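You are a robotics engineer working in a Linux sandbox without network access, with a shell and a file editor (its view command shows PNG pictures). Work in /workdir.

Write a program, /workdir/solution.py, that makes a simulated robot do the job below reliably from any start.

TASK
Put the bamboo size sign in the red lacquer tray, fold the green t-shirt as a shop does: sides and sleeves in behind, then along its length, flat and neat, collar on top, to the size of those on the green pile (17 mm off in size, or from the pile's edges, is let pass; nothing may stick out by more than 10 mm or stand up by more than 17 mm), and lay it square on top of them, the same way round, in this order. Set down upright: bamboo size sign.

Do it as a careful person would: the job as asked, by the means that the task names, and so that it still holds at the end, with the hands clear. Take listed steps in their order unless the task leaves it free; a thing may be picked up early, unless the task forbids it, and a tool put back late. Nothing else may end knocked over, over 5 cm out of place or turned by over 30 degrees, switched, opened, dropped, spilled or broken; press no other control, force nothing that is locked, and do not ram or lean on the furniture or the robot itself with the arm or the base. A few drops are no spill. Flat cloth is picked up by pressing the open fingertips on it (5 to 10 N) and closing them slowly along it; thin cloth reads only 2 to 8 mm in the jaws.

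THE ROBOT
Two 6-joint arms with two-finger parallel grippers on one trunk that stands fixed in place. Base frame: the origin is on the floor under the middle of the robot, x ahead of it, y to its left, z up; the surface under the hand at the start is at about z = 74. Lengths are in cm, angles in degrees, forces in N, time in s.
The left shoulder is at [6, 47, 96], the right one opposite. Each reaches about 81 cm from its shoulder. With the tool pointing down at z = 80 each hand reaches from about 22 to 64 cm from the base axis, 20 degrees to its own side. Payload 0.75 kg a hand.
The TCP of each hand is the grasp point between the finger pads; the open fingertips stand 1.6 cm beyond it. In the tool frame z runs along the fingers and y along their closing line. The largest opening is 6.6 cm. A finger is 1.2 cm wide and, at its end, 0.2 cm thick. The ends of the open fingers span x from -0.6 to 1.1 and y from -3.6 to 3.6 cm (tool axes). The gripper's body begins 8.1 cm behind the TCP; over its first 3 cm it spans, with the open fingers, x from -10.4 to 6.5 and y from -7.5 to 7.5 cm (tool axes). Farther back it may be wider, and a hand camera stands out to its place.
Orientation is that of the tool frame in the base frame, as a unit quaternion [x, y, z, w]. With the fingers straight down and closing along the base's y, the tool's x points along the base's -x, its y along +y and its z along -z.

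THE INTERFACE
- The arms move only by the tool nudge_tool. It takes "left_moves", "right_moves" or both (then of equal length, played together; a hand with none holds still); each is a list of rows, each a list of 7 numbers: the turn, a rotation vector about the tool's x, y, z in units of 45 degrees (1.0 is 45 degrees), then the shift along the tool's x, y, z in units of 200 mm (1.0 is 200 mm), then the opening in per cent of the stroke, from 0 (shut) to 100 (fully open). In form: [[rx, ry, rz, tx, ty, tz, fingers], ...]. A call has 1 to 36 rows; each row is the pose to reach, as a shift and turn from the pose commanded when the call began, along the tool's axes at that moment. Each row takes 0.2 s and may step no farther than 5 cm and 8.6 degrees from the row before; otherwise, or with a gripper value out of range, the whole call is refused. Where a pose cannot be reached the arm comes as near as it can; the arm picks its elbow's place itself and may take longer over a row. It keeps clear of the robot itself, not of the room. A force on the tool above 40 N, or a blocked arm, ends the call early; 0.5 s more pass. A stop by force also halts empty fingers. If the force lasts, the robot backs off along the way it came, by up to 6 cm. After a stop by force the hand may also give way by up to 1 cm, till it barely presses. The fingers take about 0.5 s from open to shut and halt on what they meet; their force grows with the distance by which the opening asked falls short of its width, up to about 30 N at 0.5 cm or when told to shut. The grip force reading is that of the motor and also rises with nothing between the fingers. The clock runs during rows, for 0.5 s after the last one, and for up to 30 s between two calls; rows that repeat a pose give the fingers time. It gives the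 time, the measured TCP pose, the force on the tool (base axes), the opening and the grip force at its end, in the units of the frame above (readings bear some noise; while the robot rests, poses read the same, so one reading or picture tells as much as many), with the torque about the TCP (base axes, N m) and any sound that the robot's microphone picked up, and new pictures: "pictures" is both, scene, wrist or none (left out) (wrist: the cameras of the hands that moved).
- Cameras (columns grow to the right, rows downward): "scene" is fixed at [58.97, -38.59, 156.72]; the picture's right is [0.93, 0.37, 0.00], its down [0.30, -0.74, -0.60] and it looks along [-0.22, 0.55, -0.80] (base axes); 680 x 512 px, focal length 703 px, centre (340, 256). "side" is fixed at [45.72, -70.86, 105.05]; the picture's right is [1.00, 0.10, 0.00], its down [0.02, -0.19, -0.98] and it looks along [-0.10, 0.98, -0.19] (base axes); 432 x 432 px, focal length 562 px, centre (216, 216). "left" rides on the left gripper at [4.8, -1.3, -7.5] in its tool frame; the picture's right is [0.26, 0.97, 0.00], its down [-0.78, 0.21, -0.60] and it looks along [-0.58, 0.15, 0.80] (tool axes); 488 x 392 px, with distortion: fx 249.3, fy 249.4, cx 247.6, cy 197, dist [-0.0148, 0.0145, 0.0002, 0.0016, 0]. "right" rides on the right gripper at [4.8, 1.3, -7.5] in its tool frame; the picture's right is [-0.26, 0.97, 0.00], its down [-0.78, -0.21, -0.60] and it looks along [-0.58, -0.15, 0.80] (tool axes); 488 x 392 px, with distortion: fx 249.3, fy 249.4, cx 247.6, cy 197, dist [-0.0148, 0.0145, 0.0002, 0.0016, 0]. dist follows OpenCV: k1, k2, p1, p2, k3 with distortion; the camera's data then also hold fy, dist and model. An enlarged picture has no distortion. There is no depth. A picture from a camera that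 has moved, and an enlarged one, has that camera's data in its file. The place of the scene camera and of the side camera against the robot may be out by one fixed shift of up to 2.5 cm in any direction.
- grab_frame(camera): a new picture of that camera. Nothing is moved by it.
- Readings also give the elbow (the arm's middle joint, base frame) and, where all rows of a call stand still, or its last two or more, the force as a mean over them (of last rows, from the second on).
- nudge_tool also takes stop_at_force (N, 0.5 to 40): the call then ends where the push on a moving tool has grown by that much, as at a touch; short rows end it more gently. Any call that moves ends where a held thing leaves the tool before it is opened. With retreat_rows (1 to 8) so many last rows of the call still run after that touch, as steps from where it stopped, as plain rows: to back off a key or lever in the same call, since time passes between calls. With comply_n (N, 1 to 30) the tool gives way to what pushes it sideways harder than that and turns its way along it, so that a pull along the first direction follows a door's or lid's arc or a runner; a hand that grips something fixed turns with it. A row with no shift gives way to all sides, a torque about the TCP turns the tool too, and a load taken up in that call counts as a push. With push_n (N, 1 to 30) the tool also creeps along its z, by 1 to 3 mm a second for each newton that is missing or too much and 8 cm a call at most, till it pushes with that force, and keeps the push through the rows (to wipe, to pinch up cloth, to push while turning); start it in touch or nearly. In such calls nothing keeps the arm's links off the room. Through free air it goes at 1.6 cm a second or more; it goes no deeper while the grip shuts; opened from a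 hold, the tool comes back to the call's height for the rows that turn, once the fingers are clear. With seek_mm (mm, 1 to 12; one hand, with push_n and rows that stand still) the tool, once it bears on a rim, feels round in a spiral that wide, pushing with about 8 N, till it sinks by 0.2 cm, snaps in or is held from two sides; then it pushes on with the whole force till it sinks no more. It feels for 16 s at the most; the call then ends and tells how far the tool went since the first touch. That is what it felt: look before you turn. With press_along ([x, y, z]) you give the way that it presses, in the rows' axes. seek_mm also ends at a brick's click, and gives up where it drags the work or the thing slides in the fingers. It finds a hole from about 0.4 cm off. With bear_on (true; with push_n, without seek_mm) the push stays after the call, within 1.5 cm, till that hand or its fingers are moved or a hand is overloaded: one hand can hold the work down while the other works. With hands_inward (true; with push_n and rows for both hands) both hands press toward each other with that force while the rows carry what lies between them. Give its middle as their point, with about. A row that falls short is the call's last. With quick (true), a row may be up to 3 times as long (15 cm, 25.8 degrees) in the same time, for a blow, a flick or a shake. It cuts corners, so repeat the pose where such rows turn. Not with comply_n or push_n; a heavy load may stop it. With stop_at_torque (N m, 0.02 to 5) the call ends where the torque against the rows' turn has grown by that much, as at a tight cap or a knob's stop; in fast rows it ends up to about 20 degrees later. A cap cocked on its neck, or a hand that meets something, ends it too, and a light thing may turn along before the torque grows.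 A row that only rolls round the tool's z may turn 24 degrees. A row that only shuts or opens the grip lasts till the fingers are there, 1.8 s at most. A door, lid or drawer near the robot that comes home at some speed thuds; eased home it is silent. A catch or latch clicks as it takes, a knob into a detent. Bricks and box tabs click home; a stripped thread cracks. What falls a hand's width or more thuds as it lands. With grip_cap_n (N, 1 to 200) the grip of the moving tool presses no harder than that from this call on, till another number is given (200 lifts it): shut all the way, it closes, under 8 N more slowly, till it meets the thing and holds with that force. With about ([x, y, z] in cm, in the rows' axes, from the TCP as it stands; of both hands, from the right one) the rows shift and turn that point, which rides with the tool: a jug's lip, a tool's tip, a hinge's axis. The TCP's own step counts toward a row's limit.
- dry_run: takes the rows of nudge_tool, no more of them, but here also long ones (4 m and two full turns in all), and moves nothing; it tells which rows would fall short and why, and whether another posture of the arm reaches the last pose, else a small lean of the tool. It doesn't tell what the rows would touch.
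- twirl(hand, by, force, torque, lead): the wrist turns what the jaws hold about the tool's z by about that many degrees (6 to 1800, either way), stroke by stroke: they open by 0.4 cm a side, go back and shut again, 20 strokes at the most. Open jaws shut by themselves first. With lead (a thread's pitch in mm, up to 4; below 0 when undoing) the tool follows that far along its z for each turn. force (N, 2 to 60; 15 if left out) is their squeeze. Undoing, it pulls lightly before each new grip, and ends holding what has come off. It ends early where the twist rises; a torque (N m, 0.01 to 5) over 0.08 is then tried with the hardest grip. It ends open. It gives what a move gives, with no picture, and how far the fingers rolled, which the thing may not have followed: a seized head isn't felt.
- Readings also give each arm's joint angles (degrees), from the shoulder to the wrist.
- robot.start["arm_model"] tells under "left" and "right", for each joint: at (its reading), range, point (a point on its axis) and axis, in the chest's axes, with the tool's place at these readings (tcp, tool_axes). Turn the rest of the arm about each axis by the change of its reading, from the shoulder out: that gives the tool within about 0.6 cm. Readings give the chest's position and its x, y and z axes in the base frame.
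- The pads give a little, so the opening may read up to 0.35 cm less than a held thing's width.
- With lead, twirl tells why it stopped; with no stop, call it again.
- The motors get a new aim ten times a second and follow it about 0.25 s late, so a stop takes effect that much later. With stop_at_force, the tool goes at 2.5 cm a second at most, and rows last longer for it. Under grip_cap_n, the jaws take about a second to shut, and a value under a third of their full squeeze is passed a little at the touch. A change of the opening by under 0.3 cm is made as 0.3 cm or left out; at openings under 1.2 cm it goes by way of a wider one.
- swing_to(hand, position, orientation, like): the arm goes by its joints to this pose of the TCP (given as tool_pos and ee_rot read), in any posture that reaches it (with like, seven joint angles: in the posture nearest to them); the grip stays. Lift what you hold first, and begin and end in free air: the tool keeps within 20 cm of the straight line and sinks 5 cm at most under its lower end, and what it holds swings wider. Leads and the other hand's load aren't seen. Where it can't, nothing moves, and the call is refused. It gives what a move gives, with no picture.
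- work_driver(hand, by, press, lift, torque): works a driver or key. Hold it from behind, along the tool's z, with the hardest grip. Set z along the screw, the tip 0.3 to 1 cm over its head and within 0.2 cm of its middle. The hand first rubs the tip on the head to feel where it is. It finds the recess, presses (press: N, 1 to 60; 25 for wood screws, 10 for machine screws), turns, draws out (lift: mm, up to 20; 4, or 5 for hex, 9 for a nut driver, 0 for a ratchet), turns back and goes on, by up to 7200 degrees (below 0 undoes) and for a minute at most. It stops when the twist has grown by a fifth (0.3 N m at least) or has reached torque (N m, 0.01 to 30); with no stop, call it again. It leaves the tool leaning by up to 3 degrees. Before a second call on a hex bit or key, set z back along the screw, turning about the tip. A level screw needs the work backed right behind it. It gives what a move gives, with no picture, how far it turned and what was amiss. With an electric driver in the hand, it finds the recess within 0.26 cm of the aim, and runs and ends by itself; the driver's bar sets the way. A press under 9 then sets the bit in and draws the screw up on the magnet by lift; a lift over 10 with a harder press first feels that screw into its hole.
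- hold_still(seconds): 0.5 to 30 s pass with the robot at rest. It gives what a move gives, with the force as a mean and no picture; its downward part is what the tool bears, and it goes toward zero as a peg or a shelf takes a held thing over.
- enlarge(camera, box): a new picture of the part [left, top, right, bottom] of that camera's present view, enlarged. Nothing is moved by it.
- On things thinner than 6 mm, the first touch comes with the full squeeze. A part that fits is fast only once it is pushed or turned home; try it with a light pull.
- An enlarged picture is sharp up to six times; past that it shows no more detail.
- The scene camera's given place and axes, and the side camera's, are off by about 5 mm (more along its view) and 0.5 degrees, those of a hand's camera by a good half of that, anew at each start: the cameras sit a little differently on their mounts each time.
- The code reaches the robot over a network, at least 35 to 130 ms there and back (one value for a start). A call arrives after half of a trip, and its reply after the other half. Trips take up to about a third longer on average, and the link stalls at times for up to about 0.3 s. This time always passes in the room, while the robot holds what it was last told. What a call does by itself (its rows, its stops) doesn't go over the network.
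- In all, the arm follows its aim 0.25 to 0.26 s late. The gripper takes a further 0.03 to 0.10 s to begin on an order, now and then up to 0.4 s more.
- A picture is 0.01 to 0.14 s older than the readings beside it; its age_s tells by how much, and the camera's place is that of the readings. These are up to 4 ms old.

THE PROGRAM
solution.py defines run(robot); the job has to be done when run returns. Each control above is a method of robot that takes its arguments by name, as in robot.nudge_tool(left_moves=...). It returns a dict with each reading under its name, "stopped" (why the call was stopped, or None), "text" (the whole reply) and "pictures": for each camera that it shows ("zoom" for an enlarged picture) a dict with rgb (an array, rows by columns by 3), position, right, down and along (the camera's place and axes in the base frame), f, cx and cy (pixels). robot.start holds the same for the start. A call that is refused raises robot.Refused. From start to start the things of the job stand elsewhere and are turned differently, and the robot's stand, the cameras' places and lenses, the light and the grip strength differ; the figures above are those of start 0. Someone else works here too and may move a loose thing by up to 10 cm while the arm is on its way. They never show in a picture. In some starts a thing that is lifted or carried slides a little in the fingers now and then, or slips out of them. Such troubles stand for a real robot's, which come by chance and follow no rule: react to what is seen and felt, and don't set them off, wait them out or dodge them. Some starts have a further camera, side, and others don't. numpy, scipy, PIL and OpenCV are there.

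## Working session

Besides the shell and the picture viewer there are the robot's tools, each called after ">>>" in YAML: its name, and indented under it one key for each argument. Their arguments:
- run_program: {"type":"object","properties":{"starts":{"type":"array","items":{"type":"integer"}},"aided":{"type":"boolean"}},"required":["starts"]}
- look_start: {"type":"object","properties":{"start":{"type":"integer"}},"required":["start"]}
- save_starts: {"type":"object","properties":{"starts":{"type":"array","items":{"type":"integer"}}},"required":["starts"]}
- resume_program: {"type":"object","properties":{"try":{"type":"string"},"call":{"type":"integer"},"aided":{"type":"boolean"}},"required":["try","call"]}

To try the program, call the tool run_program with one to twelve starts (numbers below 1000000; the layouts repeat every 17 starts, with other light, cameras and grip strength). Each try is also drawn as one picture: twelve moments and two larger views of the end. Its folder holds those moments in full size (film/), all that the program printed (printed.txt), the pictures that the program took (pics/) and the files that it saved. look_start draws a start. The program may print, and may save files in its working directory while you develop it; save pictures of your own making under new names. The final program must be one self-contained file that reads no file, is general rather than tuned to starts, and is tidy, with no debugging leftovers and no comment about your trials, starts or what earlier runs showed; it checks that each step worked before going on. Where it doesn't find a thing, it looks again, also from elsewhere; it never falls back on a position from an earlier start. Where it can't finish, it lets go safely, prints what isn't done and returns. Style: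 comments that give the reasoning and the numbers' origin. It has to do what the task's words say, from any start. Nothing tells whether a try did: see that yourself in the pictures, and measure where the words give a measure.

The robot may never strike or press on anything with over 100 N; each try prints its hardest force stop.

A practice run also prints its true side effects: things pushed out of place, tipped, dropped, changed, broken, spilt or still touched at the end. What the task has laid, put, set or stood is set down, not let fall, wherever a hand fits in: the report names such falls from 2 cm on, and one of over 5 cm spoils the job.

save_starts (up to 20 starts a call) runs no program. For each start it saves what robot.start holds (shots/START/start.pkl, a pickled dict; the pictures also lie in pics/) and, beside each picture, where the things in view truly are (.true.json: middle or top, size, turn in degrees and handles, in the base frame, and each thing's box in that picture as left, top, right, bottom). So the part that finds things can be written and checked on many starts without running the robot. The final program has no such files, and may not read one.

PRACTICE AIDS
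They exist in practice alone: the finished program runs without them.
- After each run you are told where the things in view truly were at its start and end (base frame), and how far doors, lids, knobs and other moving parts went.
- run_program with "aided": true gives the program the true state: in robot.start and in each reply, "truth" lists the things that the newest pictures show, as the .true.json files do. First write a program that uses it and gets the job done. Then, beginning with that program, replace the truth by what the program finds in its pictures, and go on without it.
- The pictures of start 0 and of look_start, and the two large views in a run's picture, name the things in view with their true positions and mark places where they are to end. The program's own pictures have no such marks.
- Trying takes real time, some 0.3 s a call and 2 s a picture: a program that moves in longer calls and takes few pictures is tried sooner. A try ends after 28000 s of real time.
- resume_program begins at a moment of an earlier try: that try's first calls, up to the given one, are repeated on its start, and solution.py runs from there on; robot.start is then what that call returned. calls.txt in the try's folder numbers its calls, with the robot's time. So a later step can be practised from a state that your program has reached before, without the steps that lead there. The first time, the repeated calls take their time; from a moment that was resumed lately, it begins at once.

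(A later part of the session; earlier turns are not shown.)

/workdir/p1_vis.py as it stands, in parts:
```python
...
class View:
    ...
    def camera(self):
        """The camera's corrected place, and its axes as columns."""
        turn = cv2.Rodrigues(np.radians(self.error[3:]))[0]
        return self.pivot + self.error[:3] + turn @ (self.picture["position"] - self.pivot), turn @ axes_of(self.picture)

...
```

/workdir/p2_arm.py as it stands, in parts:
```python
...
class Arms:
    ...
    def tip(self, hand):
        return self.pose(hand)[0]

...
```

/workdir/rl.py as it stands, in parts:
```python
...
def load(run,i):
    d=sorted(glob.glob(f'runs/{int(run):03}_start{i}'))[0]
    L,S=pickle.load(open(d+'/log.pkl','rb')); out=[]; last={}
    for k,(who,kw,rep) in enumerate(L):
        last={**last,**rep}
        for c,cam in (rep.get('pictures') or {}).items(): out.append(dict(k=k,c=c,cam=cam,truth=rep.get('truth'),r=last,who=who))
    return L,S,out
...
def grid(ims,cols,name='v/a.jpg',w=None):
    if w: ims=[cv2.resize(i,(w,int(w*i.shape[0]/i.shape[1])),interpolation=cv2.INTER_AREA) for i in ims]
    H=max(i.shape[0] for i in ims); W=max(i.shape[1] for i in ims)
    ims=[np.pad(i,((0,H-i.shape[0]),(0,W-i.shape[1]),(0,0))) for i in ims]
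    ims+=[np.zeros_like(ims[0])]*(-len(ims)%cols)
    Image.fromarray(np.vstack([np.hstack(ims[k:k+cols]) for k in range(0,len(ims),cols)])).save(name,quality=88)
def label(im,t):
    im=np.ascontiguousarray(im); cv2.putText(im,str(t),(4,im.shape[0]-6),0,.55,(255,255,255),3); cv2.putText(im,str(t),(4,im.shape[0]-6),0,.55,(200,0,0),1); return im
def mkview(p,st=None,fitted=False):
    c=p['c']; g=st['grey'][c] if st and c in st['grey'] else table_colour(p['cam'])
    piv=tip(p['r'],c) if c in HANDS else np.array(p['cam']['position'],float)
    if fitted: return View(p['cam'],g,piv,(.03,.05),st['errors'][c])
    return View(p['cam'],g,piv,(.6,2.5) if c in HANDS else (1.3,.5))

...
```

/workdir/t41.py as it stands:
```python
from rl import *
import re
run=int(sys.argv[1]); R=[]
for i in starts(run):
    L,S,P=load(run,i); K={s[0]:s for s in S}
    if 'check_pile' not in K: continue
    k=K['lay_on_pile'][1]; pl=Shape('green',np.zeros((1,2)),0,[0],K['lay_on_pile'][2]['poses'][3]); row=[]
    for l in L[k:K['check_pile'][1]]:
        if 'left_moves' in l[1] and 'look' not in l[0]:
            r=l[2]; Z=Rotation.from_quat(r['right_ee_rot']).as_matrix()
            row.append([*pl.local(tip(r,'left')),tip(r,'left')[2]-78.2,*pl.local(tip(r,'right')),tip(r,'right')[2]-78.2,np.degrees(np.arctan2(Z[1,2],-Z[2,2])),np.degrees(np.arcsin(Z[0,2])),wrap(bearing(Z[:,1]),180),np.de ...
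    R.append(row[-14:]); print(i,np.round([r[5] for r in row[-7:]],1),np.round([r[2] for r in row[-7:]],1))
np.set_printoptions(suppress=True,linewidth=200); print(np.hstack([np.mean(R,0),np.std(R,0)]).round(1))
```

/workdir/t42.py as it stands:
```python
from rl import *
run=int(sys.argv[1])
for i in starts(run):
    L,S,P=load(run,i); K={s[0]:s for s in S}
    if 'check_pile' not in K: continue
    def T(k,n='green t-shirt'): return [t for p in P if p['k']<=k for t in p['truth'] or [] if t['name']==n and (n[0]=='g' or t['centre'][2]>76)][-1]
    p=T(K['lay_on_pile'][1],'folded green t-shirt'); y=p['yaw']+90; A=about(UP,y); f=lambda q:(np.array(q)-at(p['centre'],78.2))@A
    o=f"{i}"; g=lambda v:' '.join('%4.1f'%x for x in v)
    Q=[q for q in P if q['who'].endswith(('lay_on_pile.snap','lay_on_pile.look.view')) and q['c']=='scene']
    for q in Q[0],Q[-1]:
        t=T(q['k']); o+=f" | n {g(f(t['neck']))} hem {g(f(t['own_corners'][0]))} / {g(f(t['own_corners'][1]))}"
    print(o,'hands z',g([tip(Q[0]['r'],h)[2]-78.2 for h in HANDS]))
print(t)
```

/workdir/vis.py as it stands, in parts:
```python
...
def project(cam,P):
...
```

>>> run_program:
  starts: [612,614,616,617,619,620,622,624,625,626,627,628]
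  aided: true

```text
start 612: the program ran to its end; ended at 197 s after 174 calls; force stops 0; side effects: none; picture: runs/021_start612/film.png
truly, at the start (base frame, cm): bamboo size sign middle [33.2, 31.3, 80.9], turned -83.0 degrees; red lacquer tray top [64.4, 30.9, 74.5], turned -81.0 degrees; green t-shirt middle [44.7, -6.5, 74.2], its own corners (two of the hem, then the upper outer ends) [[21.9, 10.6, 74.2], [21.2, -22.7, 74.2], [55.7, -32.0, 74.3], [56.7, 18.5, 74.3]], the middle of its top edge [65.0, -6.9, 74.2], 100% lying open; folded green t-shirt middle [33.5, 31.7, 77.1], turned -87.0 degrees; folded green t-shirt middle [34.7, 31.1, 75.0], turned -90.0 degrees; tea towel middle [37.4, 58.1, 75.4], its own corners [[40.0, 56.5, 74.1], [45.5, 52.7, 74.1], [32.6, 50.9, 74.1], [26.9, 67.8, 74.7]], 37% lying open; lacquer tray middle [64.4, 30.9, 74.6], turned -81.0 degrees
truly, at the end (base frame, cm): bamboo size sign middle [64.6, 30.8, 77.2], turned -69.0 degrees; red lacquer tray top [64.4, 30.9, 74.5], turned -81.0 degrees; green t-shirt middle [31.7, 31.8, 79.3], its own corners (two of the hem, then the upper outer ends) [[42.0, 34.6, 79.1], [40.9, 28.5, 78.8], [34.3, 36.4, 79.3], [38.5, 27.7, 79.6]], the middle of its top edge [43.1, 31.1, 78.3], 29% lying open; folded green t-shirt middle [33.9, 31.6, 77.1], turned -88.0 degrees; folded green t-shirt middle [35.3, 31.6, 75.0], turned -89.0 degrees

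start 614: the program ran to its end; ended at 193 s after 175 calls; force stops 0; side effects: none; picture: runs/021_start614/film.png
truly, at the start (base frame, cm): bamboo size sign middle [33.1, 32.9, 80.9], turned -81.0 degrees; red lacquer tray top [63.3, 33.7, 74.5], turned -67.0 degrees; green t-shirt middle [47.5, -6.2, 74.2], its own corners (two of the hem, then the upper outer ends) [[24.6, 10.7, 74.2], [24.2, -22.6, 74.2], [58.7, -31.6, 74.3], [59.2, 18.9, 74.2]], the middle of its top edge [67.8, -6.5, 74.2], 100% lying open; folded green t-shirt middle [33.4, 33.3, 77.1], turned -85.0 degrees; folded green t-shirt middle [34.8, 32.9, 75.0], turned -87.0 degrees; lacquer tray middle [63.3, 33.7, 74.6], turned -67.0 degrees; tea towel middle [37.4, 58.1, 75.4], its own corners [[40.0, 56.5, 74.1], [45.5, 52.7, 74.1], [32.6, 50.9, 74.1], [26.9, 67.8, 74.7]], 37% lying open
truly, at the end (base frame, cm): bamboo size sign middle [63.8, 33.3, 77.2], turned -64.0 degrees; red lacquer tray top [63.3, 33.7, 74.5], turned -67.0 degrees; green t-shirt middle [32.6, 33.9, 79.3], its own corners (two of the hem, then the upper outer ends) [[41.9, 39.6, 78.4], [42.3, 30.8, 78.6], [34.0, 39.8, 79.1], [37.5, 29.4, 79.8]], the middle of its top edge [44.6, 35.1, 78.3], 29% lying open; folded green t-shirt middle [33.8, 33.8, 77.1], turned -82.0 degrees; folded green t-shirt middle [34.9, 34.3, 75.0], turned -82.0 degrees

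start 616: the program ran to its end; ended at 196 s after 174 calls; force stops 0; side effects: none; picture: runs/021_start616/film.png
truly, at the start (base frame, cm): bamboo size sign middle [33.1, 30.3, 80.9], turned -85.0 degrees; red lacquer tray top [62.0, 31.5, 74.5], turned -59.0 degrees; green t-shirt middle [47.4, -6.9, 74.2], its own corners (two of the hem, then the upper outer ends) [[26.2, 12.2, 74.2], [22.6, -20.9, 74.2], [56.1, -33.2, 74.3], [61.3, 16.9, 74.2]], the middle of its top edge [67.6, -9.1, 74.2], 100% lying open; folded green t-shirt middle [33.4, 30.6, 77.1], turned -89.0 degrees; folded green t-shirt middle [34.5, 29.9, 75.0], turned -91.0 degrees; tea towel middle [37.4, 58.1, 75.4], its own corners [[40.0, 56.5, 74.1], [45.5, 52.7, 74.1], [32.6, 50.9, 74.1], [26.9, 67.8, 74.7]], 37% lying open; lacquer tray middle [62.0, 31.5, 74.6], turned -59.0 degrees
truly, at the end (base frame, cm): bamboo size sign middle [62.0, 31.4, 77.2], turned -59.0 degrees; red lacquer tray top [62.0, 31.5, 74.5], turned -59.0 degrees; green t-shirt middle [32.0, 31.3, 79.3], its own corners (two of the hem, then the upper outer ends) [[43.5, 34.4, 78.5], [40.7, 26.4, 78.8], [34.3, 35.8, 79.2], [38.4, 26.9, 80.0]], the middle of its top edge [43.3, 29.4, 78.3], 28% lying open; folded green t-shirt middle [33.8, 31.2, 77.1], turned -91.0 degrees; folded green t-shirt middle [35.0, 31.1, 75.0], turned -92.0 degrees

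start 617: the program ran to its end; ended at 194 s after 175 calls; force stops 0; side effects: none; picture: runs/021_start617/film.png
truly, at the start (base frame, cm): bamboo size sign middle [32.7, 32.5, 80.9], turned -82.0 degrees; red lacquer tray top [59.1, 37.2, 74.5], turned -91.0 degrees; green t-shirt middle [48.6, -7.7, 74.2], its own corners (two of the hem, then the upper outer ends) [[27.1, 11.1, 74.2], [24.0, -22.1, 74.2], [57.7, -33.8, 74.3], [62.4, 16.4, 74.3]], the middle of its top edge [68.8, -9.5, 74.2], 100% lying open; folded green t-shirt middle [33.0, 32.9, 77.1], turned -86.0 degrees; folded green t-shirt middle [34.4, 32.4, 75.0], turned -88.0 degrees; lacquer tray middle [59.1, 37.2, 74.6], turned -91.0 degrees; tea towel middle [37.4, 58.1, 75.4], its own corners [[40.0, 56.5, 74.1], [45.5, 52.7, 74.1], [32.6, 50.9, 74.1], [26.9, 67.8, 74.7]], 37% lying open
truly, at the end (base frame, cm): bamboo size sign middle [59.7, 36.9, 77.2], turned -92.0 degrees; red lacquer tray top [59.1, 37.2, 74.5], turned -91.0 degrees; green t-shirt middle [31.8, 32.4, 79.4], its own corners (two of the hem, then the upper outer ends) [[43.9, 38.9, 78.9], [41.5, 29.5, 79.3], [33.5, 37.0, 79.1], [37.0, 26.5, 79.9]], the middle of its top edge [42.7, 31.9, 78.9], 27% lying open; folded green t-shirt middle [33.3, 32.7, 77.1], turned -87.0 degrees; folded green t-shirt middle [34.9, 32.8, 75.0], turned -87.0 degrees

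start 619: the program ran to its end; ended at 221 s after 185 calls; force stops 0; side effects: none; picture: runs/021_start619/film.png
truly, at the start (base frame, cm): bamboo size sign middle [33.0, 31.4, 80.9], turned -90.0 degrees; red lacquer tray top [62.0, 36.7, 74.5], turned -90.0 degrees; green t-shirt middle [45.7, -7.1, 74.2], its own corners (two of the hem, then the upper outer ends) [[25.3, 12.9, 74.2], [20.3, -20.0, 74.2], [53.2, -33.8, 74.3], [60.9, 16.1, 74.3]], the middle of its top edge [65.8, -10.2, 74.2], 100% lying open; folded green t-shirt middle [33.3, 31.7, 77.1], turned -94.0 degrees; folded green t-shirt middle [34.3, 30.4, 75.0], turned -97.0 degrees; lacquer tray middle [62.0, 36.7, 74.6], turned -90.0 degrees; tea towel middle [37.4, 58.1, 75.4], its own corners [[40.0, 56.5, 74.1], [45.5, 52.7, 74.1], [32.6, 50.9, 74.1], [26.9, 67.8, 74.7]], 37% lying open
truly, at the end (base frame, cm): bamboo size sign middle [61.9, 36.7, 77.2], turned -91.0 degrees; red lacquer tray top [62.0, 36.7, 74.5], turned -90.0 degrees; green t-shirt middle [32.8, 31.2, 79.4], its own corners (two of the hem, then the upper outer ends) [[45.1, 32.5, 79.2], [41.1, 24.9, 78.8], [36.0, 35.0, 79.3], [37.7, 26.1, 80.2]], the middle of its top edge [43.7, 30.2, 79.1], 28% lying open; folded green t-shirt middle [33.9, 30.9, 77.1], turned -100.0 degrees; folded green t-shirt middle [35.0, 29.9, 75.0], turned -101.0 degrees

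start 620: the program ran to its end; ended at 195 s after 173 calls; force stops 0; side effects: none; picture: runs/021_start620/film.png
truly, at the start (base frame, cm): bamboo size sign middle [28.7, 32.2, 80.9], turned -86.0 degrees; red lacquer tray top [55.6, 29.4, 74.5], turned -85.0 degrees; green t-shirt middle [41.5, -6.7, 74.2], its own corners (two of the hem, then the upper outer ends) [[18.7, 10.4, 74.2], [18.0, -22.9, 74.2], [52.5, -32.2, 74.3], [53.5, 18.3, 74.3]], the middle of its top edge [61.8, -7.1, 74.2], 100% lying open; folded green t-shirt middle [29.1, 32.6, 77.1], turned -90.0 degrees; folded green t-shirt middle [30.1, 31.7, 75.0], turned -92.0 degrees; lacquer tray middle [55.6, 29.4, 74.6], turned -85.0 degrees; tea towel middle [32.4, 58.1, 75.4], its own corners [[35.0, 56.5, 74.1], [40.5, 52.7, 74.1], [27.6, 50.9, 74.1], [21.9, 67.8, 74.7]], 37% lying open
truly, at the end (base frame, cm): bamboo size sign middle [55.8, 29.9, 77.2], turned -83.0 degrees; red lacquer tray top [55.6, 29.4, 74.5], turned -85.0 degrees; green t-shirt middle [28.5, 31.7, 79.4], its own corners (two of the hem, then the upper outer ends) [[38.3, 35.2, 78.7], [38.2, 28.7, 78.7], [31.0, 39.0, 79.1], [34.0, 25.8, 79.7]], the middle of its top edge [39.9, 29.1, 78.4], 27% lying open; folded green t-shirt middle [30.2, 32.0, 77.1], turned -88.0 degrees; folded green t-shirt middle [31.4, 31.9, 75.0], turned -89.0 degrees

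start 622: the program ran to its end; ended at 191 s after 174 calls; force stops 0; side effects: none; picture: runs/021_start622/film.png
truly, at the start (base frame, cm): bamboo size sign middle [37.9, 29.6, 80.9], turned -79.0 degrees; red lacquer tray top [62.3, 30.3, 74.5], turned -81.0 degrees; green t-shirt middle [51.0, -12.2, 74.2], its own corners (two of the hem, then the upper outer ends) [[30.7, 7.8, 74.2], [25.6, -25.1, 74.2], [58.4, -38.8, 74.2], [66.2, 11.0, 74.3]], the middle of its top edge [71.1, -15.3, 74.2], 100% lying open; folded green t-shirt middle [38.1, 29.9, 77.1], turned -83.0 degrees; folded green t-shirt middle [39.5, 29.7, 75.0], turned -86.0 degrees; tea towel middle [42.4, 53.1, 75.4], its own corners [[45.0, 51.5, 74.1], [50.5, 47.7, 74.1], [37.6, 45.9, 74.1], [31.9, 62.8, 74.7]], 37% lying open; lacquer tray middle [62.3, 30.3, 74.6], turned -81.0 degrees
truly, at the end (base frame, cm): bamboo size sign middle [62.8, 29.8, 77.2], turned -82.0 degrees; red lacquer tray top [62.3, 30.3, 74.5], turned -81.0 degrees; green t-shirt middle [35.6, 29.0, 79.5], its own corners (two of the hem, then the upper outer ends) [[47.1, 34.8, 79.2], [45.1, 27.0, 79.0], [37.9, 34.9, 79.7], [40.6, 24.2, 79.9]], the middle of its top edge [46.7, 28.5, 78.5], 25% lying open; folded green t-shirt middle [37.7, 29.9, 77.1], turned -83.0 degrees; folded green t-shirt middle [39.4, 30.2, 75.0], turned -84.0 degrees

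start 624: the program ran to its end; ended at 206 s after 174 calls; force stops 0; side effects: none; picture: runs/021_start624/film.png
truly, at the start (base frame, cm): bamboo size sign middle [38.3, 30.3, 80.9], turned -87.0 degrees; red lacquer tray top [60.5, 34.6, 74.5], turned -98.0 degrees; green t-shirt middle [49.4, -10.7, 74.2], its own corners (two of the hem, then the upper outer ends) [[27.4, 7.4, 74.2], [25.2, -25.8, 74.2], [59.2, -36.7, 74.3], [62.5, 13.7, 74.3]], the middle of its top edge [69.7, -12.1, 74.2], 100% lying open; folded green t-shirt middle [38.7, 30.6, 77.1], turned -91.0 degrees; folded green t-shirt middle [39.7, 29.7, 75.0], turned -93.0 degrees; tea towel middle [42.4, 53.1, 75.4], its own corners [[45.0, 51.5, 74.1], [50.5, 47.7, 74.1], [37.6, 45.9, 74.1], [31.9, 62.8, 74.7]], 37% lying open; lacquer tray middle [60.5, 34.6, 74.6], turned -98.0 degrees
truly, at the end (base frame, cm): bamboo size sign middle [61.3, 34.8, 77.2], turned -94.0 degrees; red lacquer tray top [60.5, 34.6, 74.5], turned -98.0 degrees; green t-shirt middle [36.6, 31.2, 79.2], its own corners (two of the hem, then the upper outer ends) [[46.9, 38.5, 78.3], [45.9, 26.9, 78.7], [38.8, 36.7, 79.1], [43.0, 26.7, 79.7]], the middle of its top edge [48.5, 30.7, 78.3], 30% lying open; folded green t-shirt middle [38.2, 30.3, 77.1], turned -89.0 degrees; folded green t-shirt middle [39.4, 30.2, 75.0], turned -91.0 degrees

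start 625: the program ran to its end; ended at 196 s after 174 calls; force stops 0; side effects: none; picture: runs/021_start625/film.png
truly, at the start (base frame, cm): bamboo size sign middle [32.9, 30.7, 80.9], turned -86.0 degrees; red lacquer tray top [61.2, 27.8, 74.5], turned -90.0 degrees; green t-shirt middle [49.2, -12.3, 74.2], its own corners (two of the hem, then the upper outer ends) [[27.4, 6.1, 74.2], [24.9, -27.1, 74.2], [58.7, -38.3, 74.3], [62.5, 12.0, 74.2]], the middle of its top edge [69.4, -13.8, 74.2], 100% lying open; folded green t-shirt middle [33.2, 31.0, 77.1], turned -90.0 degrees; folded green t-shirt middle [34.3, 30.2, 75.0], turned -93.0 degrees; tea towel middle [37.4, 53.1, 75.4], its own corners [[40.0, 51.5, 74.1], [45.5, 47.7, 74.1], [32.6, 45.9, 74.1], [26.9, 62.8, 74.7]], 37% lying open; lacquer tray middle [61.2, 27.8, 74.6], turned -90.0 degrees
truly, at the end (base frame, cm): bamboo size sign middle [61.4, 28.1, 77.2], turned -88.0 degrees; red lacquer tray top [61.2, 27.8, 74.5], turned -90.0 degrees; green t-shirt middle [31.3, 30.4, 79.3], its own corners (two of the hem, then the upper outer ends) [[41.7, 32.4, 78.7], [40.2, 26.8, 78.9], [34.2, 35.8, 79.2], [37.2, 25.5, 79.5]], the middle of its top edge [43.0, 28.8, 78.3], 28% lying open; folded green t-shirt middle [33.6, 30.6, 77.1], turned -90.0 degrees; folded green t-shirt middle [34.6, 30.3, 75.0], turned -91.0 degrees

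start 626: the program ran to its end; ended at 215 s after 173 calls; force stops 0; side effects: none; picture: runs/021_start626/film.png
truly, at the start (base frame, cm): bamboo size sign middle [32.4, 29.8, 80.9], turned -86.0 degrees; red lacquer tray top [60.6, 32.0, 74.5], turned -56.0 degrees; green t-shirt middle [45.6, -6.8, 74.2], its own corners (two of the hem, then the upper outer ends) [[25.0, 12.9, 74.2], [20.4, -20.0, 74.2], [53.5, -33.4, 74.3], [60.5, 16.6, 74.3]], the middle of its top edge [65.7, -9.6, 74.2], 100% lying open; folded green t-shirt middle [32.7, 30.1, 77.1], turned -89.0 degrees; folded green t-shirt middle [33.8, 29.3, 75.0], turned -92.0 degrees; lacquer tray middle [60.6, 32.0, 74.6], turned -56.0 degrees; tea towel middle [37.4, 58.1, 75.4], its own corners [[40.0, 56.5, 74.1], [45.5, 52.7, 74.1], [32.6, 50.9, 74.1], [26.9, 67.8, 74.7]], 37% lying open
truly, at the end (base frame, cm): bamboo size sign middle [60.9, 32.0, 77.2], turned -57.0 degrees; red lacquer tray top [60.6, 32.0, 74.5], turned -56.0 degrees; green t-shirt middle [31.4, 29.7, 79.4], its own corners (two of the hem, then the upper outer ends) [[42.4, 31.6, 79.0], [40.3, 25.7, 79.4], [33.4, 35.1, 79.2], [35.4, 24.6, 79.6]], the middle of its top edge [42.7, 29.0, 78.7], 27% lying open; folded green t-shirt middle [32.9, 29.8, 77.1], turned -90.0 degrees; folded green t-shirt middle [34.2, 29.5, 75.0], turned -91.0 degrees

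start 627: the program ran to its end; ended at 203 s after 174 calls; force stops 0; side effects: none; picture: runs/021_start627/film.png
truly, at the start (base frame, cm): bamboo size sign middle [33.1, 30.0, 80.9], turned -81.0 degrees; red lacquer tray top [54.7, 31.5, 74.5], turned -90.0 degrees; green t-shirt middle [47.1, -12.0, 74.2], its own corners (two of the hem, then the upper outer ends) [[24.9, 5.9, 74.2], [23.1, -27.4, 74.2], [57.2, -37.9, 74.3], [60.0, 12.5, 74.3]], the middle of its top edge [67.4, -13.2, 74.2], 100% lying open; folded green t-shirt middle [33.4, 30.4, 77.1], turned -85.0 degrees; folded green t-shirt middle [34.8, 30.0, 75.0], turned -87.0 degrees; lacquer tray middle [54.7, 31.5, 74.6], turned -90.0 degrees; tea towel middle [37.4, 53.1, 75.4], its own corners [[40.0, 51.5, 74.1], [45.5, 47.7, 74.1], [32.6, 45.9, 74.1], [26.9, 62.8, 74.7]], 37% lying open
truly, at the end (base frame, cm): bamboo size sign middle [55.2, 31.3, 77.2], turned -90.0 degrees; red lacquer tray top [54.7, 31.5, 74.5], turned -90.0 degrees; green t-shirt middle [31.4, 29.9, 79.3], its own corners (two of the hem, then the upper outer ends) [[42.5, 34.7, 78.3], [40.6, 27.2, 79.3], [33.8, 34.7, 79.2], [37.9, 26.2, 79.6]], the middle of its top edge [42.3, 29.0, 78.6], 28% lying open; folded green t-shirt middle [34.0, 30.0, 77.1], turned -88.0 degrees; folded green t-shirt middle [35.4, 30.0, 75.0], turned -88.0 degrees; tea towel middle [37.4, 53.1, 75.4], its own corners [[40.0, 51.5, 74.1], [45.5, 47.7, 74.1], [32.6, 45.9, 74.1], [26.9, 62.8, 74.7]], 37% lying open

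start 628: the program ran to its end; ended at 192 s after 174 calls; force stops 0; side effects: tt towel was pushed out of place; picture: runs/021_start628/film.png
truly, at the start (base frame, cm): bamboo size sign middle [38.4, 31.2, 80.9], turned -90.0 degrees; red lacquer tray top [65.3, 29.7, 74.5], turned -93.0 degrees; green t-shirt middle [50.4, -12.1, 74.2], its own corners (two of the hem, then the upper outer ends) [[29.4, 7.2, 74.2], [25.5, -25.9, 74.2], [58.8, -38.5, 74.3], [64.7, 11.6, 74.3]], the middle of its top edge [70.6, -14.4, 74.2], 100% lying open; folded green t-shirt middle [38.7, 31.5, 77.1], turned -94.0 degrees; folded green t-shirt middle [39.7, 30.2, 75.0], turned -96.0 degrees
truly, at the end (base frame, cm): bamboo size sign middle [65.2, 29.6, 77.2], turned -74.0 degrees; red lacquer tray top [65.3, 29.7, 74.5], turned -93.0 degrees; green t-shirt middle [36.4, 30.8, 79.4], its own corners (two of the hem, then the upper outer ends) [[48.9, 33.0, 78.8], [45.4, 25.8, 79.3], [39.3, 35.9, 79.3], [40.3, 24.5, 79.6]], the middle of its top edge [47.4, 29.3, 79.2], 27% lying open; folded green t-shirt middle [38.7, 31.3, 77.1], turned -97.0 degrees; folded green t-shirt middle [39.9, 30.4, 75.0], turned -97.0 degrees; tea towel middle [40.6, 47.3, 75.3], its own corners [[44.4, 52.0, 74.1], [50.5, 48.9, 74.2], [36.7, 42.1, 74.1], [24.5, 51.2, 74.2]], 41% lying open
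```

```bash
cd /workdir; python3 fin.py 21; grep -c TEXT runs/021_*/log.txt | cut -c15-17,26- | tr '\n' ' '; echo; for d in runs/021_*; do echo ${d#runs/021_start} $(grep 'attempt.fetch_pile.push_pile' $d/log.txt | head -2 | sed 's/.*| l//; s/w=.*//') $(grep '# pile' $d/log.txt | head -1 | cut -d']' -f2) $(grep '# length' $d/log.txt); done; cat > t47.py <<'EOF'
from rl import *
ims=[]; s=14
for run,i,name in [(21,628,'fetch_pile'),(21,628,'lay_on_pile'),(21,625,'fetch_pile'),(21,624,'fetch_pile')]:
    L,S,P=load(run,i); K={s[0]:s for s in S}; p=[p for p in P if p['k']<=K[name][1] and 'look' in p['who'] and p['c']=='left'][-1]
    v=mkview(p,S[1][2],True); o,ax=v.camera(); cam={**v.picture,'position':o,'right':ax[:,0],'down':ax[:,1],'along':ax[:,2]}
    A,B=np.meshgrid(np.arange(55,22,-1/s),np.arange(58,30,-1/s),indexing='ij')
    uv=(project(cam,np.stack([A,B,A*0+74.5],-1))-.5).astype(np.float32); im=cv2.remap(cam['rgb'],uv[...,0],uv[...,1],cv2.INTER_CUBIC)
    r=L[K['fetch_pile'][1]+2][2]; t=tip(r,'left')
    for d in(-3.4,3.4): cv2.circle(im,(int((58-t[1])*s),int((55-t[0]-d)*s)),8,(0,0,255),2)
    ims.append(label(im,i)); q=[p for p in P if p['k']<=K[name][1] and p['c']=='scene'][-1]; ims.append(cv2.resize(q['cam']['rgb'],(392,295)))
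grid(ims[::2]+ims[1::2],4)
EOF
python3 t47.py
```

```text
612 FL[9.1 9.2] FR[ 8.3 -9. ] NL[-10.8   8.7] NR[-12.4  -8.2] neck[ 9.2 -0.8] ctr[-2.2  0.3] yaw -0 top 3.2 grip  hem 0.32/0.32
614 FL[9.7 9.3] FR[10.7 -8.1] NL[-10.4   9. ] NR[-11.1  -8.3] neck[10.9 -0.2] ctr[-1.2  0.3] yaw 1 top 3.1 grip  hem 0.32/0.29
616 FL[9.4 9.2] FR[ 8.2 -9.7] NL[-10.3   8.9] NR[-12.4  -8.4] neck[ 9.5 -1.6] ctr[-1.8  0.1] yaw -1 top 3.4 grip  hem 0.36/0.36
617 FL[10.2  8.9] FR[ 8.  -9.3] NL[-9.8  8.7] NR[-12.   -8.5] neck[ 9.3 -1.3] ctr[-1.5 -0.2] yaw -1 top 3.3 grip  hem 0.29/0.43
619 FL[9.  9.7] FR[ 8.5 -9. ] NL[-10.   9.] NR[-10.8  -8.9] neck[9.8 1. ] ctr[-1.1  0.1] yaw 1 top 3.0 grip  hem 0.34/0.37
620 FL[10.   7.6] FR[  8.4 -10.3] NL[-10.4   8.2] NR[-12.  -8.] neck[ 9.6 -3.2] ctr[-1.7 -0.2] yaw -4 top 3.4 grip  hem 0.27/0.34
622 FL[9.4 7.3] FR[  7.2 -10.4] NL[-9.8  8.7] NR[-12.7  -8. ] neck[ 8.8 -2.5] ctr[-2.2 -0.6] yaw -5 top 3.3 grip  hem 0.68/0.39
624 FL[ 8.9 11. ] FR[ 9.7 -7.9] NL[-11.1   8.7] NR[-11.7  -8.3] neck[10.3  0.2] ctr[-1.6  0.9] yaw 4 top 3.1 grip  hem 0.38/0.32
625 FL[8.8 9.1] FR[ 8.  -9.8] NL[-10.8   8.6] NR[-12.9  -8.5] neck[ 9.4 -1.8] ctr[-2.3 -0.2] yaw -1 top 3.0 grip  hem 0.42/0.7
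626 FL[9.9 8.2] FR[ 7.9 -9.4] NL[-10.2   8.7] NR[-11.8  -8. ] neck[ 9.8 -0.8] ctr[-1.5 -0.1] yaw -3 top 3.2 grip  hem 0.29/0.34
627 FL[8.2 8.9] FR[  6.9 -10.2] NL[-11.3   8.9] NR[-13.1  -8.2] neck[ 8.3 -1.3] ctr[-2.6 -0. ] yaw -3 top 3.3 grip  hem 0.34/0.31
628 FL[8.8 8.1] FR[ 7.  -9.6] NL[-10.6   8.5] NR[-12.5  -8.7] neck[ 8.9 -0.9] ctr[-2.2 -0.8] yaw -2 top 3.3 grip  hem 0.34/0.31
612:0 614:0 616:0 617:0 619:0 620:1 622:0 624:0 625:0 626:1 627:0 628:0 
612 [34.9, 42.6, 76.7] F=[1, 0, 2] [34.2, 30.6, 75.0] F=[-4, 1, 3] [33.5, 21.64, -1.29 # length [23.14, 23.26]
614 [34.0, 45.2, 76.9] F=[1, 0, 2] [35.4, 31.4, 75.2] F=[-5, 10, 14] [34.08, 22.07, -0.06 # length [23.26, 23.02]
616 [34.5, 41.2, 76.4] F=[2, 0, 2] [34.7, 30.8, 75.5] F=[-3, 7, 10] [33.11, 21.41, -3.99 # length [22.87, 23.04]
617 [33.7, 44.6, 77.2] F=[1, 0, 2] [34.1, 30.7, 74.6] F=[-3, 2, 2] [33.18, 21.57, -2.0 # length [22.08, 22.1]
619 [33.9, 43.2, 76.9] F=[1, -1, 2] [32.9, 31.8, 74.7] F=[0, 1, -1] [32.03, 21.93, -7.49 # length [22.37, 22.34]
620 [28.9, 43.3, 76.4] F=[2, 1, 2] [29.7, 30.3, 75.1] F=[-4, 3, 3] [30.87, 22.16, 2.77 # length [22.79, 23.21]
622 [41.3, 41.2, 76.8] F=[2, 0, 2] [39.5, 33.4, 74.5] F=[5, 1, -4] [37.32, 24.48, 0.16 # length [22.36, 22.67]
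624 [43.4, 41.1, 76.7] F=[0, 0, 2] [39.9, 32.3, 74.5] F=[4, 1, -3] [38.33, 23.29, 1.63 # length [22.91, 23.12]
625 [34.5, 42.5, 76.7] F=[2, 1, 2] [33.3, 31.7, 74.9] F=[-3, 1, 2] [33.37, 23.65, 1.15 # length [23.2, 23.23]
626 [33.8, 40.9, 76.2] F=[1, 0, 3] [33.1, 30.7, 75.1] F=[-3, 2, 1] [32.66, 21.36, -1.07 # length [22.81, 23.1]
627 [33.6, 41.7, 76.9] F=[2, 0, 1] [34.6, 30.7, 74.9] F=[-4, 3, 2] [33.33, 20.76, -4.03 # length [22.65, 22.78]
628 [41.8, 42.2, 76.6] F=[0, 1, 3] [38.5, 30.2, 74.7] F=[5, 0, -1] [36.77, 20.96, -3.78 # length [22.33, 22.12]
```

View /workdir/v/a.jpg

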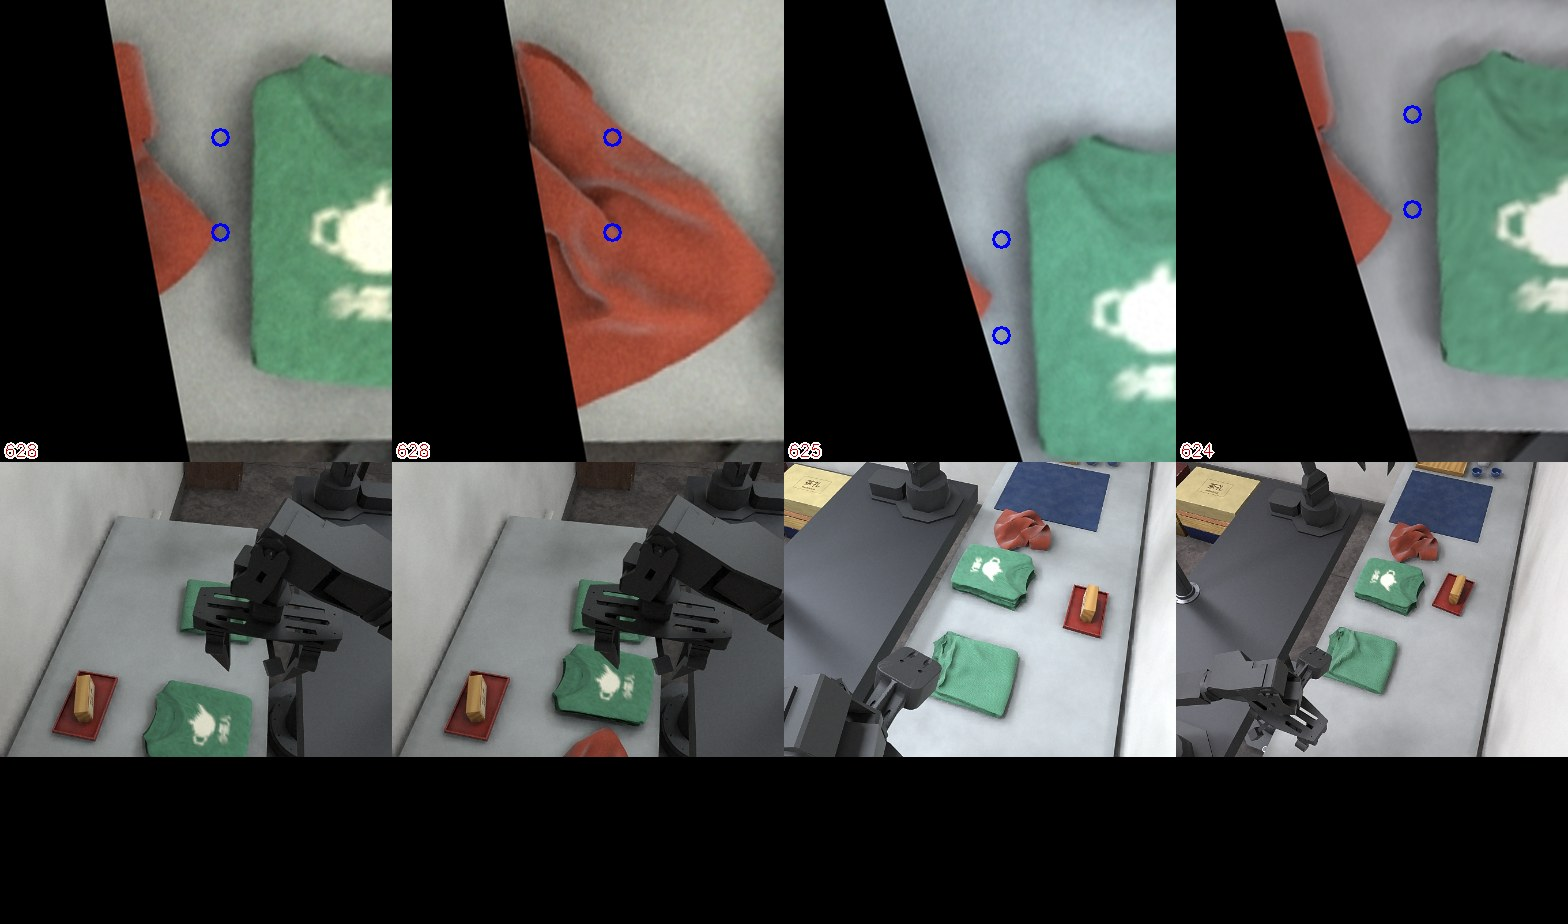

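```bash
cd /workdir && grep -h -B1 TEXT runs/021_*/log.txt | cut -c1-230; python3 t42.py 21 | head -12; python3 t41.py 21 | tail -11; python3 ends.py 21 4 push_pile.look:left:-1
```

```text
[150] lay_on_pile.let_go.shift t=172.1 | l [20.5, 28.3, 80.5] F=[4, -2, -2] w=2.98 g=0 | r [20.0, 14.6, 81.4] F=[5, 12, -2] w=3.02 g=0
   TEXT ["left hand out of reach, approached as far as the arm can: row 2 (row 2: the arm would meet the robot's body; short by 0.5 cm and 0.0 degrees)"]
--
[39] fold_first_side.pinch.shut t=47.9 STOP=stopped in row 4 (left hand): the held thing left the tool; the commanded pose is now the measured one | l [35.5, 7.5, 74.1] F=[0, 1, 2] w=0.82 g=0 | r [35.1, -26.8, 74.2] F=[0, 0, 5] w=
   TEXT ['stopped in row 4 (left hand): the held thing left the tool; the commanded pose is now the measured one']
612 | n 15.9 -0.9 -2.4 hem 13.7  2.6 -2.0 / 14.1 -3.0 -0.7 | n  9.2 -0.8  0.2 hem  8.3  2.6  0.9 /  6.9 -3.4  0.6 hands z 15.7 16.0
614 | n 15.5 -1.2 -3.7 hem 13.4  3.6 -2.6 / 14.1 -4.4 -2.0 | n 10.7 -0.9  0.1 hem  8.8  3.9  0.2 /  8.0 -4.7  0.4 hands z 16.1 15.1
616 | n 14.9 -1.0 -3.0 hem 13.3  3.2 -3.2 / 13.0 -4.2 -0.6 | n  9.4 -1.7  0.1 hem  9.6  3.2  0.3 /  6.9 -4.7  0.7 hands z 15.8 15.5
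617 | n 15.6  0.1 -2.9 hem 13.5  5.7 -4.1 / 14.4 -2.6 -3.1 | n  9.3 -1.4  0.8 hem 10.9  5.6  0.8 /  7.9 -3.7  1.2 hands z 15.0 13.7
619 | n 15.4  0.5 -2.5 hem 13.7  3.3 -4.0 / 12.5 -4.1 -1.5 | n  9.7  1.1  0.9 hem 10.7  3.5  1.0 /  8.1 -4.6  0.6 hands z 15.4 15.3
620 | n 16.1 -1.7 -2.5 hem 13.6  2.9 -1.6 / 13.0 -2.5 -1.5 | n  9.6 -3.2  0.3 hem  8.2  2.8  0.5 /  7.9 -3.6  0.6 hands z 15.5 15.6
622 | n 15.5 -1.0 -2.7 hem 13.4  4.1 -3.9 / 14.0 -2.7 -1.9 | n  8.7 -2.5  0.4 hem 10.0  3.7  1.0 /  6.9 -3.9  0.8 hands z 15.4 14.3
624 | n 15.9 -0.6 -2.5 hem 13.3  6.1 -2.4 / 13.0 -4.1 -0.9 | n 10.4  0.1  0.1 hem  8.9  8.0  0.2 /  7.6 -3.7  0.5 hands z 15.9 16.9
625 | n 15.4  0.8 -2.7 hem 13.1  4.0 -1.4 / 12.7 -1.6 -1.2 | n  9.4 -1.9  0.1 hem  8.1  1.8  0.5 /  6.5 -3.8  0.7 hands z 16.0 15.3
626 | n 14.4  0.8 -3.5 hem 13.4  3.0 -3.7 / 13.6 -2.6 -2.1 | n  9.6 -0.8  0.5 hem  9.4  1.7  0.8 /  7.3 -4.1  1.3 hands z 15.5 15.4
627 | n 15.5 -0.4 -1.9 hem 12.4  5.2 -2.1 / 14.1 -2.6 -0.1 | n  8.2 -1.4  0.5 hem  8.7  4.3  0.1 /  6.4 -3.2  1.1 hands z 15.7 15.5
628 | n 15.7  0.2 -2.5 hem 14.5  3.3 -4.1 / 14.7 -3.4 -1.7 | n  8.9 -1.0  1.0 hem  9.9  2.8  0.6 /  7.2 -4.6  1.1 hands z 15.4 14.3
 [ 13.7   6.5  15.6  13.2  -7.1  15.2  42.4  33.5  -6.6  38.3   0.3   0.6   0.3   0.4   0.5   0.8   6.2   1.7   3.2   2.4]
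 [  6.3   7.   13.5   5.6  -6.9  13.7  33.8  21.6  -1.9  24.5   0.3   0.5   0.5   0.4   0.5   0.4   5.6   1.8   2.2   2.2]
 [ -1.2   7.    7.3  -2.   -7.1   7.   27.7  10.8   0.2  12.3   0.5   0.5   0.3   0.5   0.5   0.7   1.9   0.8   1.3   0.7]
 [ -2.4   6.9   3.8  -3.   -7.1   4.4  27.8  10.7   0.1  12.1   0.5   0.5   0.1   0.6   0.5   0.3   1.3   0.7   1.2   0.6]
 [ -7.2   6.8   2.   -7.6  -7.2   2.2  28.4  -6.5  -0.2  -7.5   0.5   0.5   0.1   0.6   0.5   0.3   2.    0.7   1.4   0.8]
 [ -7.3   6.9   2.   -7.6  -7.2   2.1  28.2  -6.7  -0.1  -7.6   0.5   0.5   0.1   0.6   0.5   0.3   2.    0.7   1.4   0.8]
 [-10.    7.1   2.4 -10.8  -7.5   2.3  27.2  -7.2  -0.1  -8.1   0.5   0.6   0.1   0.7   0.5   0.4   2.    0.7   1.4   0.8]
 [-10.1   7.2   8.9 -10.6  -7.4   8.7  26.5  -7.6   0.1  -8.4   0.5   0.6   0.1   0.7   0.5   0.4   1.9   0.7   1.3   0.8]
 [ -7.7   6.5   5.8  -8.6  -7.6   5.5  27.4  -4.7  -0.   -5.3   0.5   0.8   0.5   0.6   0.6   0.7   0.8   0.7   1.3   0.5]
 [ -7.5   6.3   1.8  -8.3  -6.8   0.8  27.7  -4.4  -0.3  -5.1   0.4   0.9   0.5   0.6   0.7   0.5   0.7   0.6   1.2   0.4]
 [ -7.6   6.4   7.9  -8.4  -7.    5.2  26.3  -5.2   0.2  -5.6   0.4   0.9   0.5   0.6   0.6   0.6   1.7   0.7   1.3   0.7]]
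```

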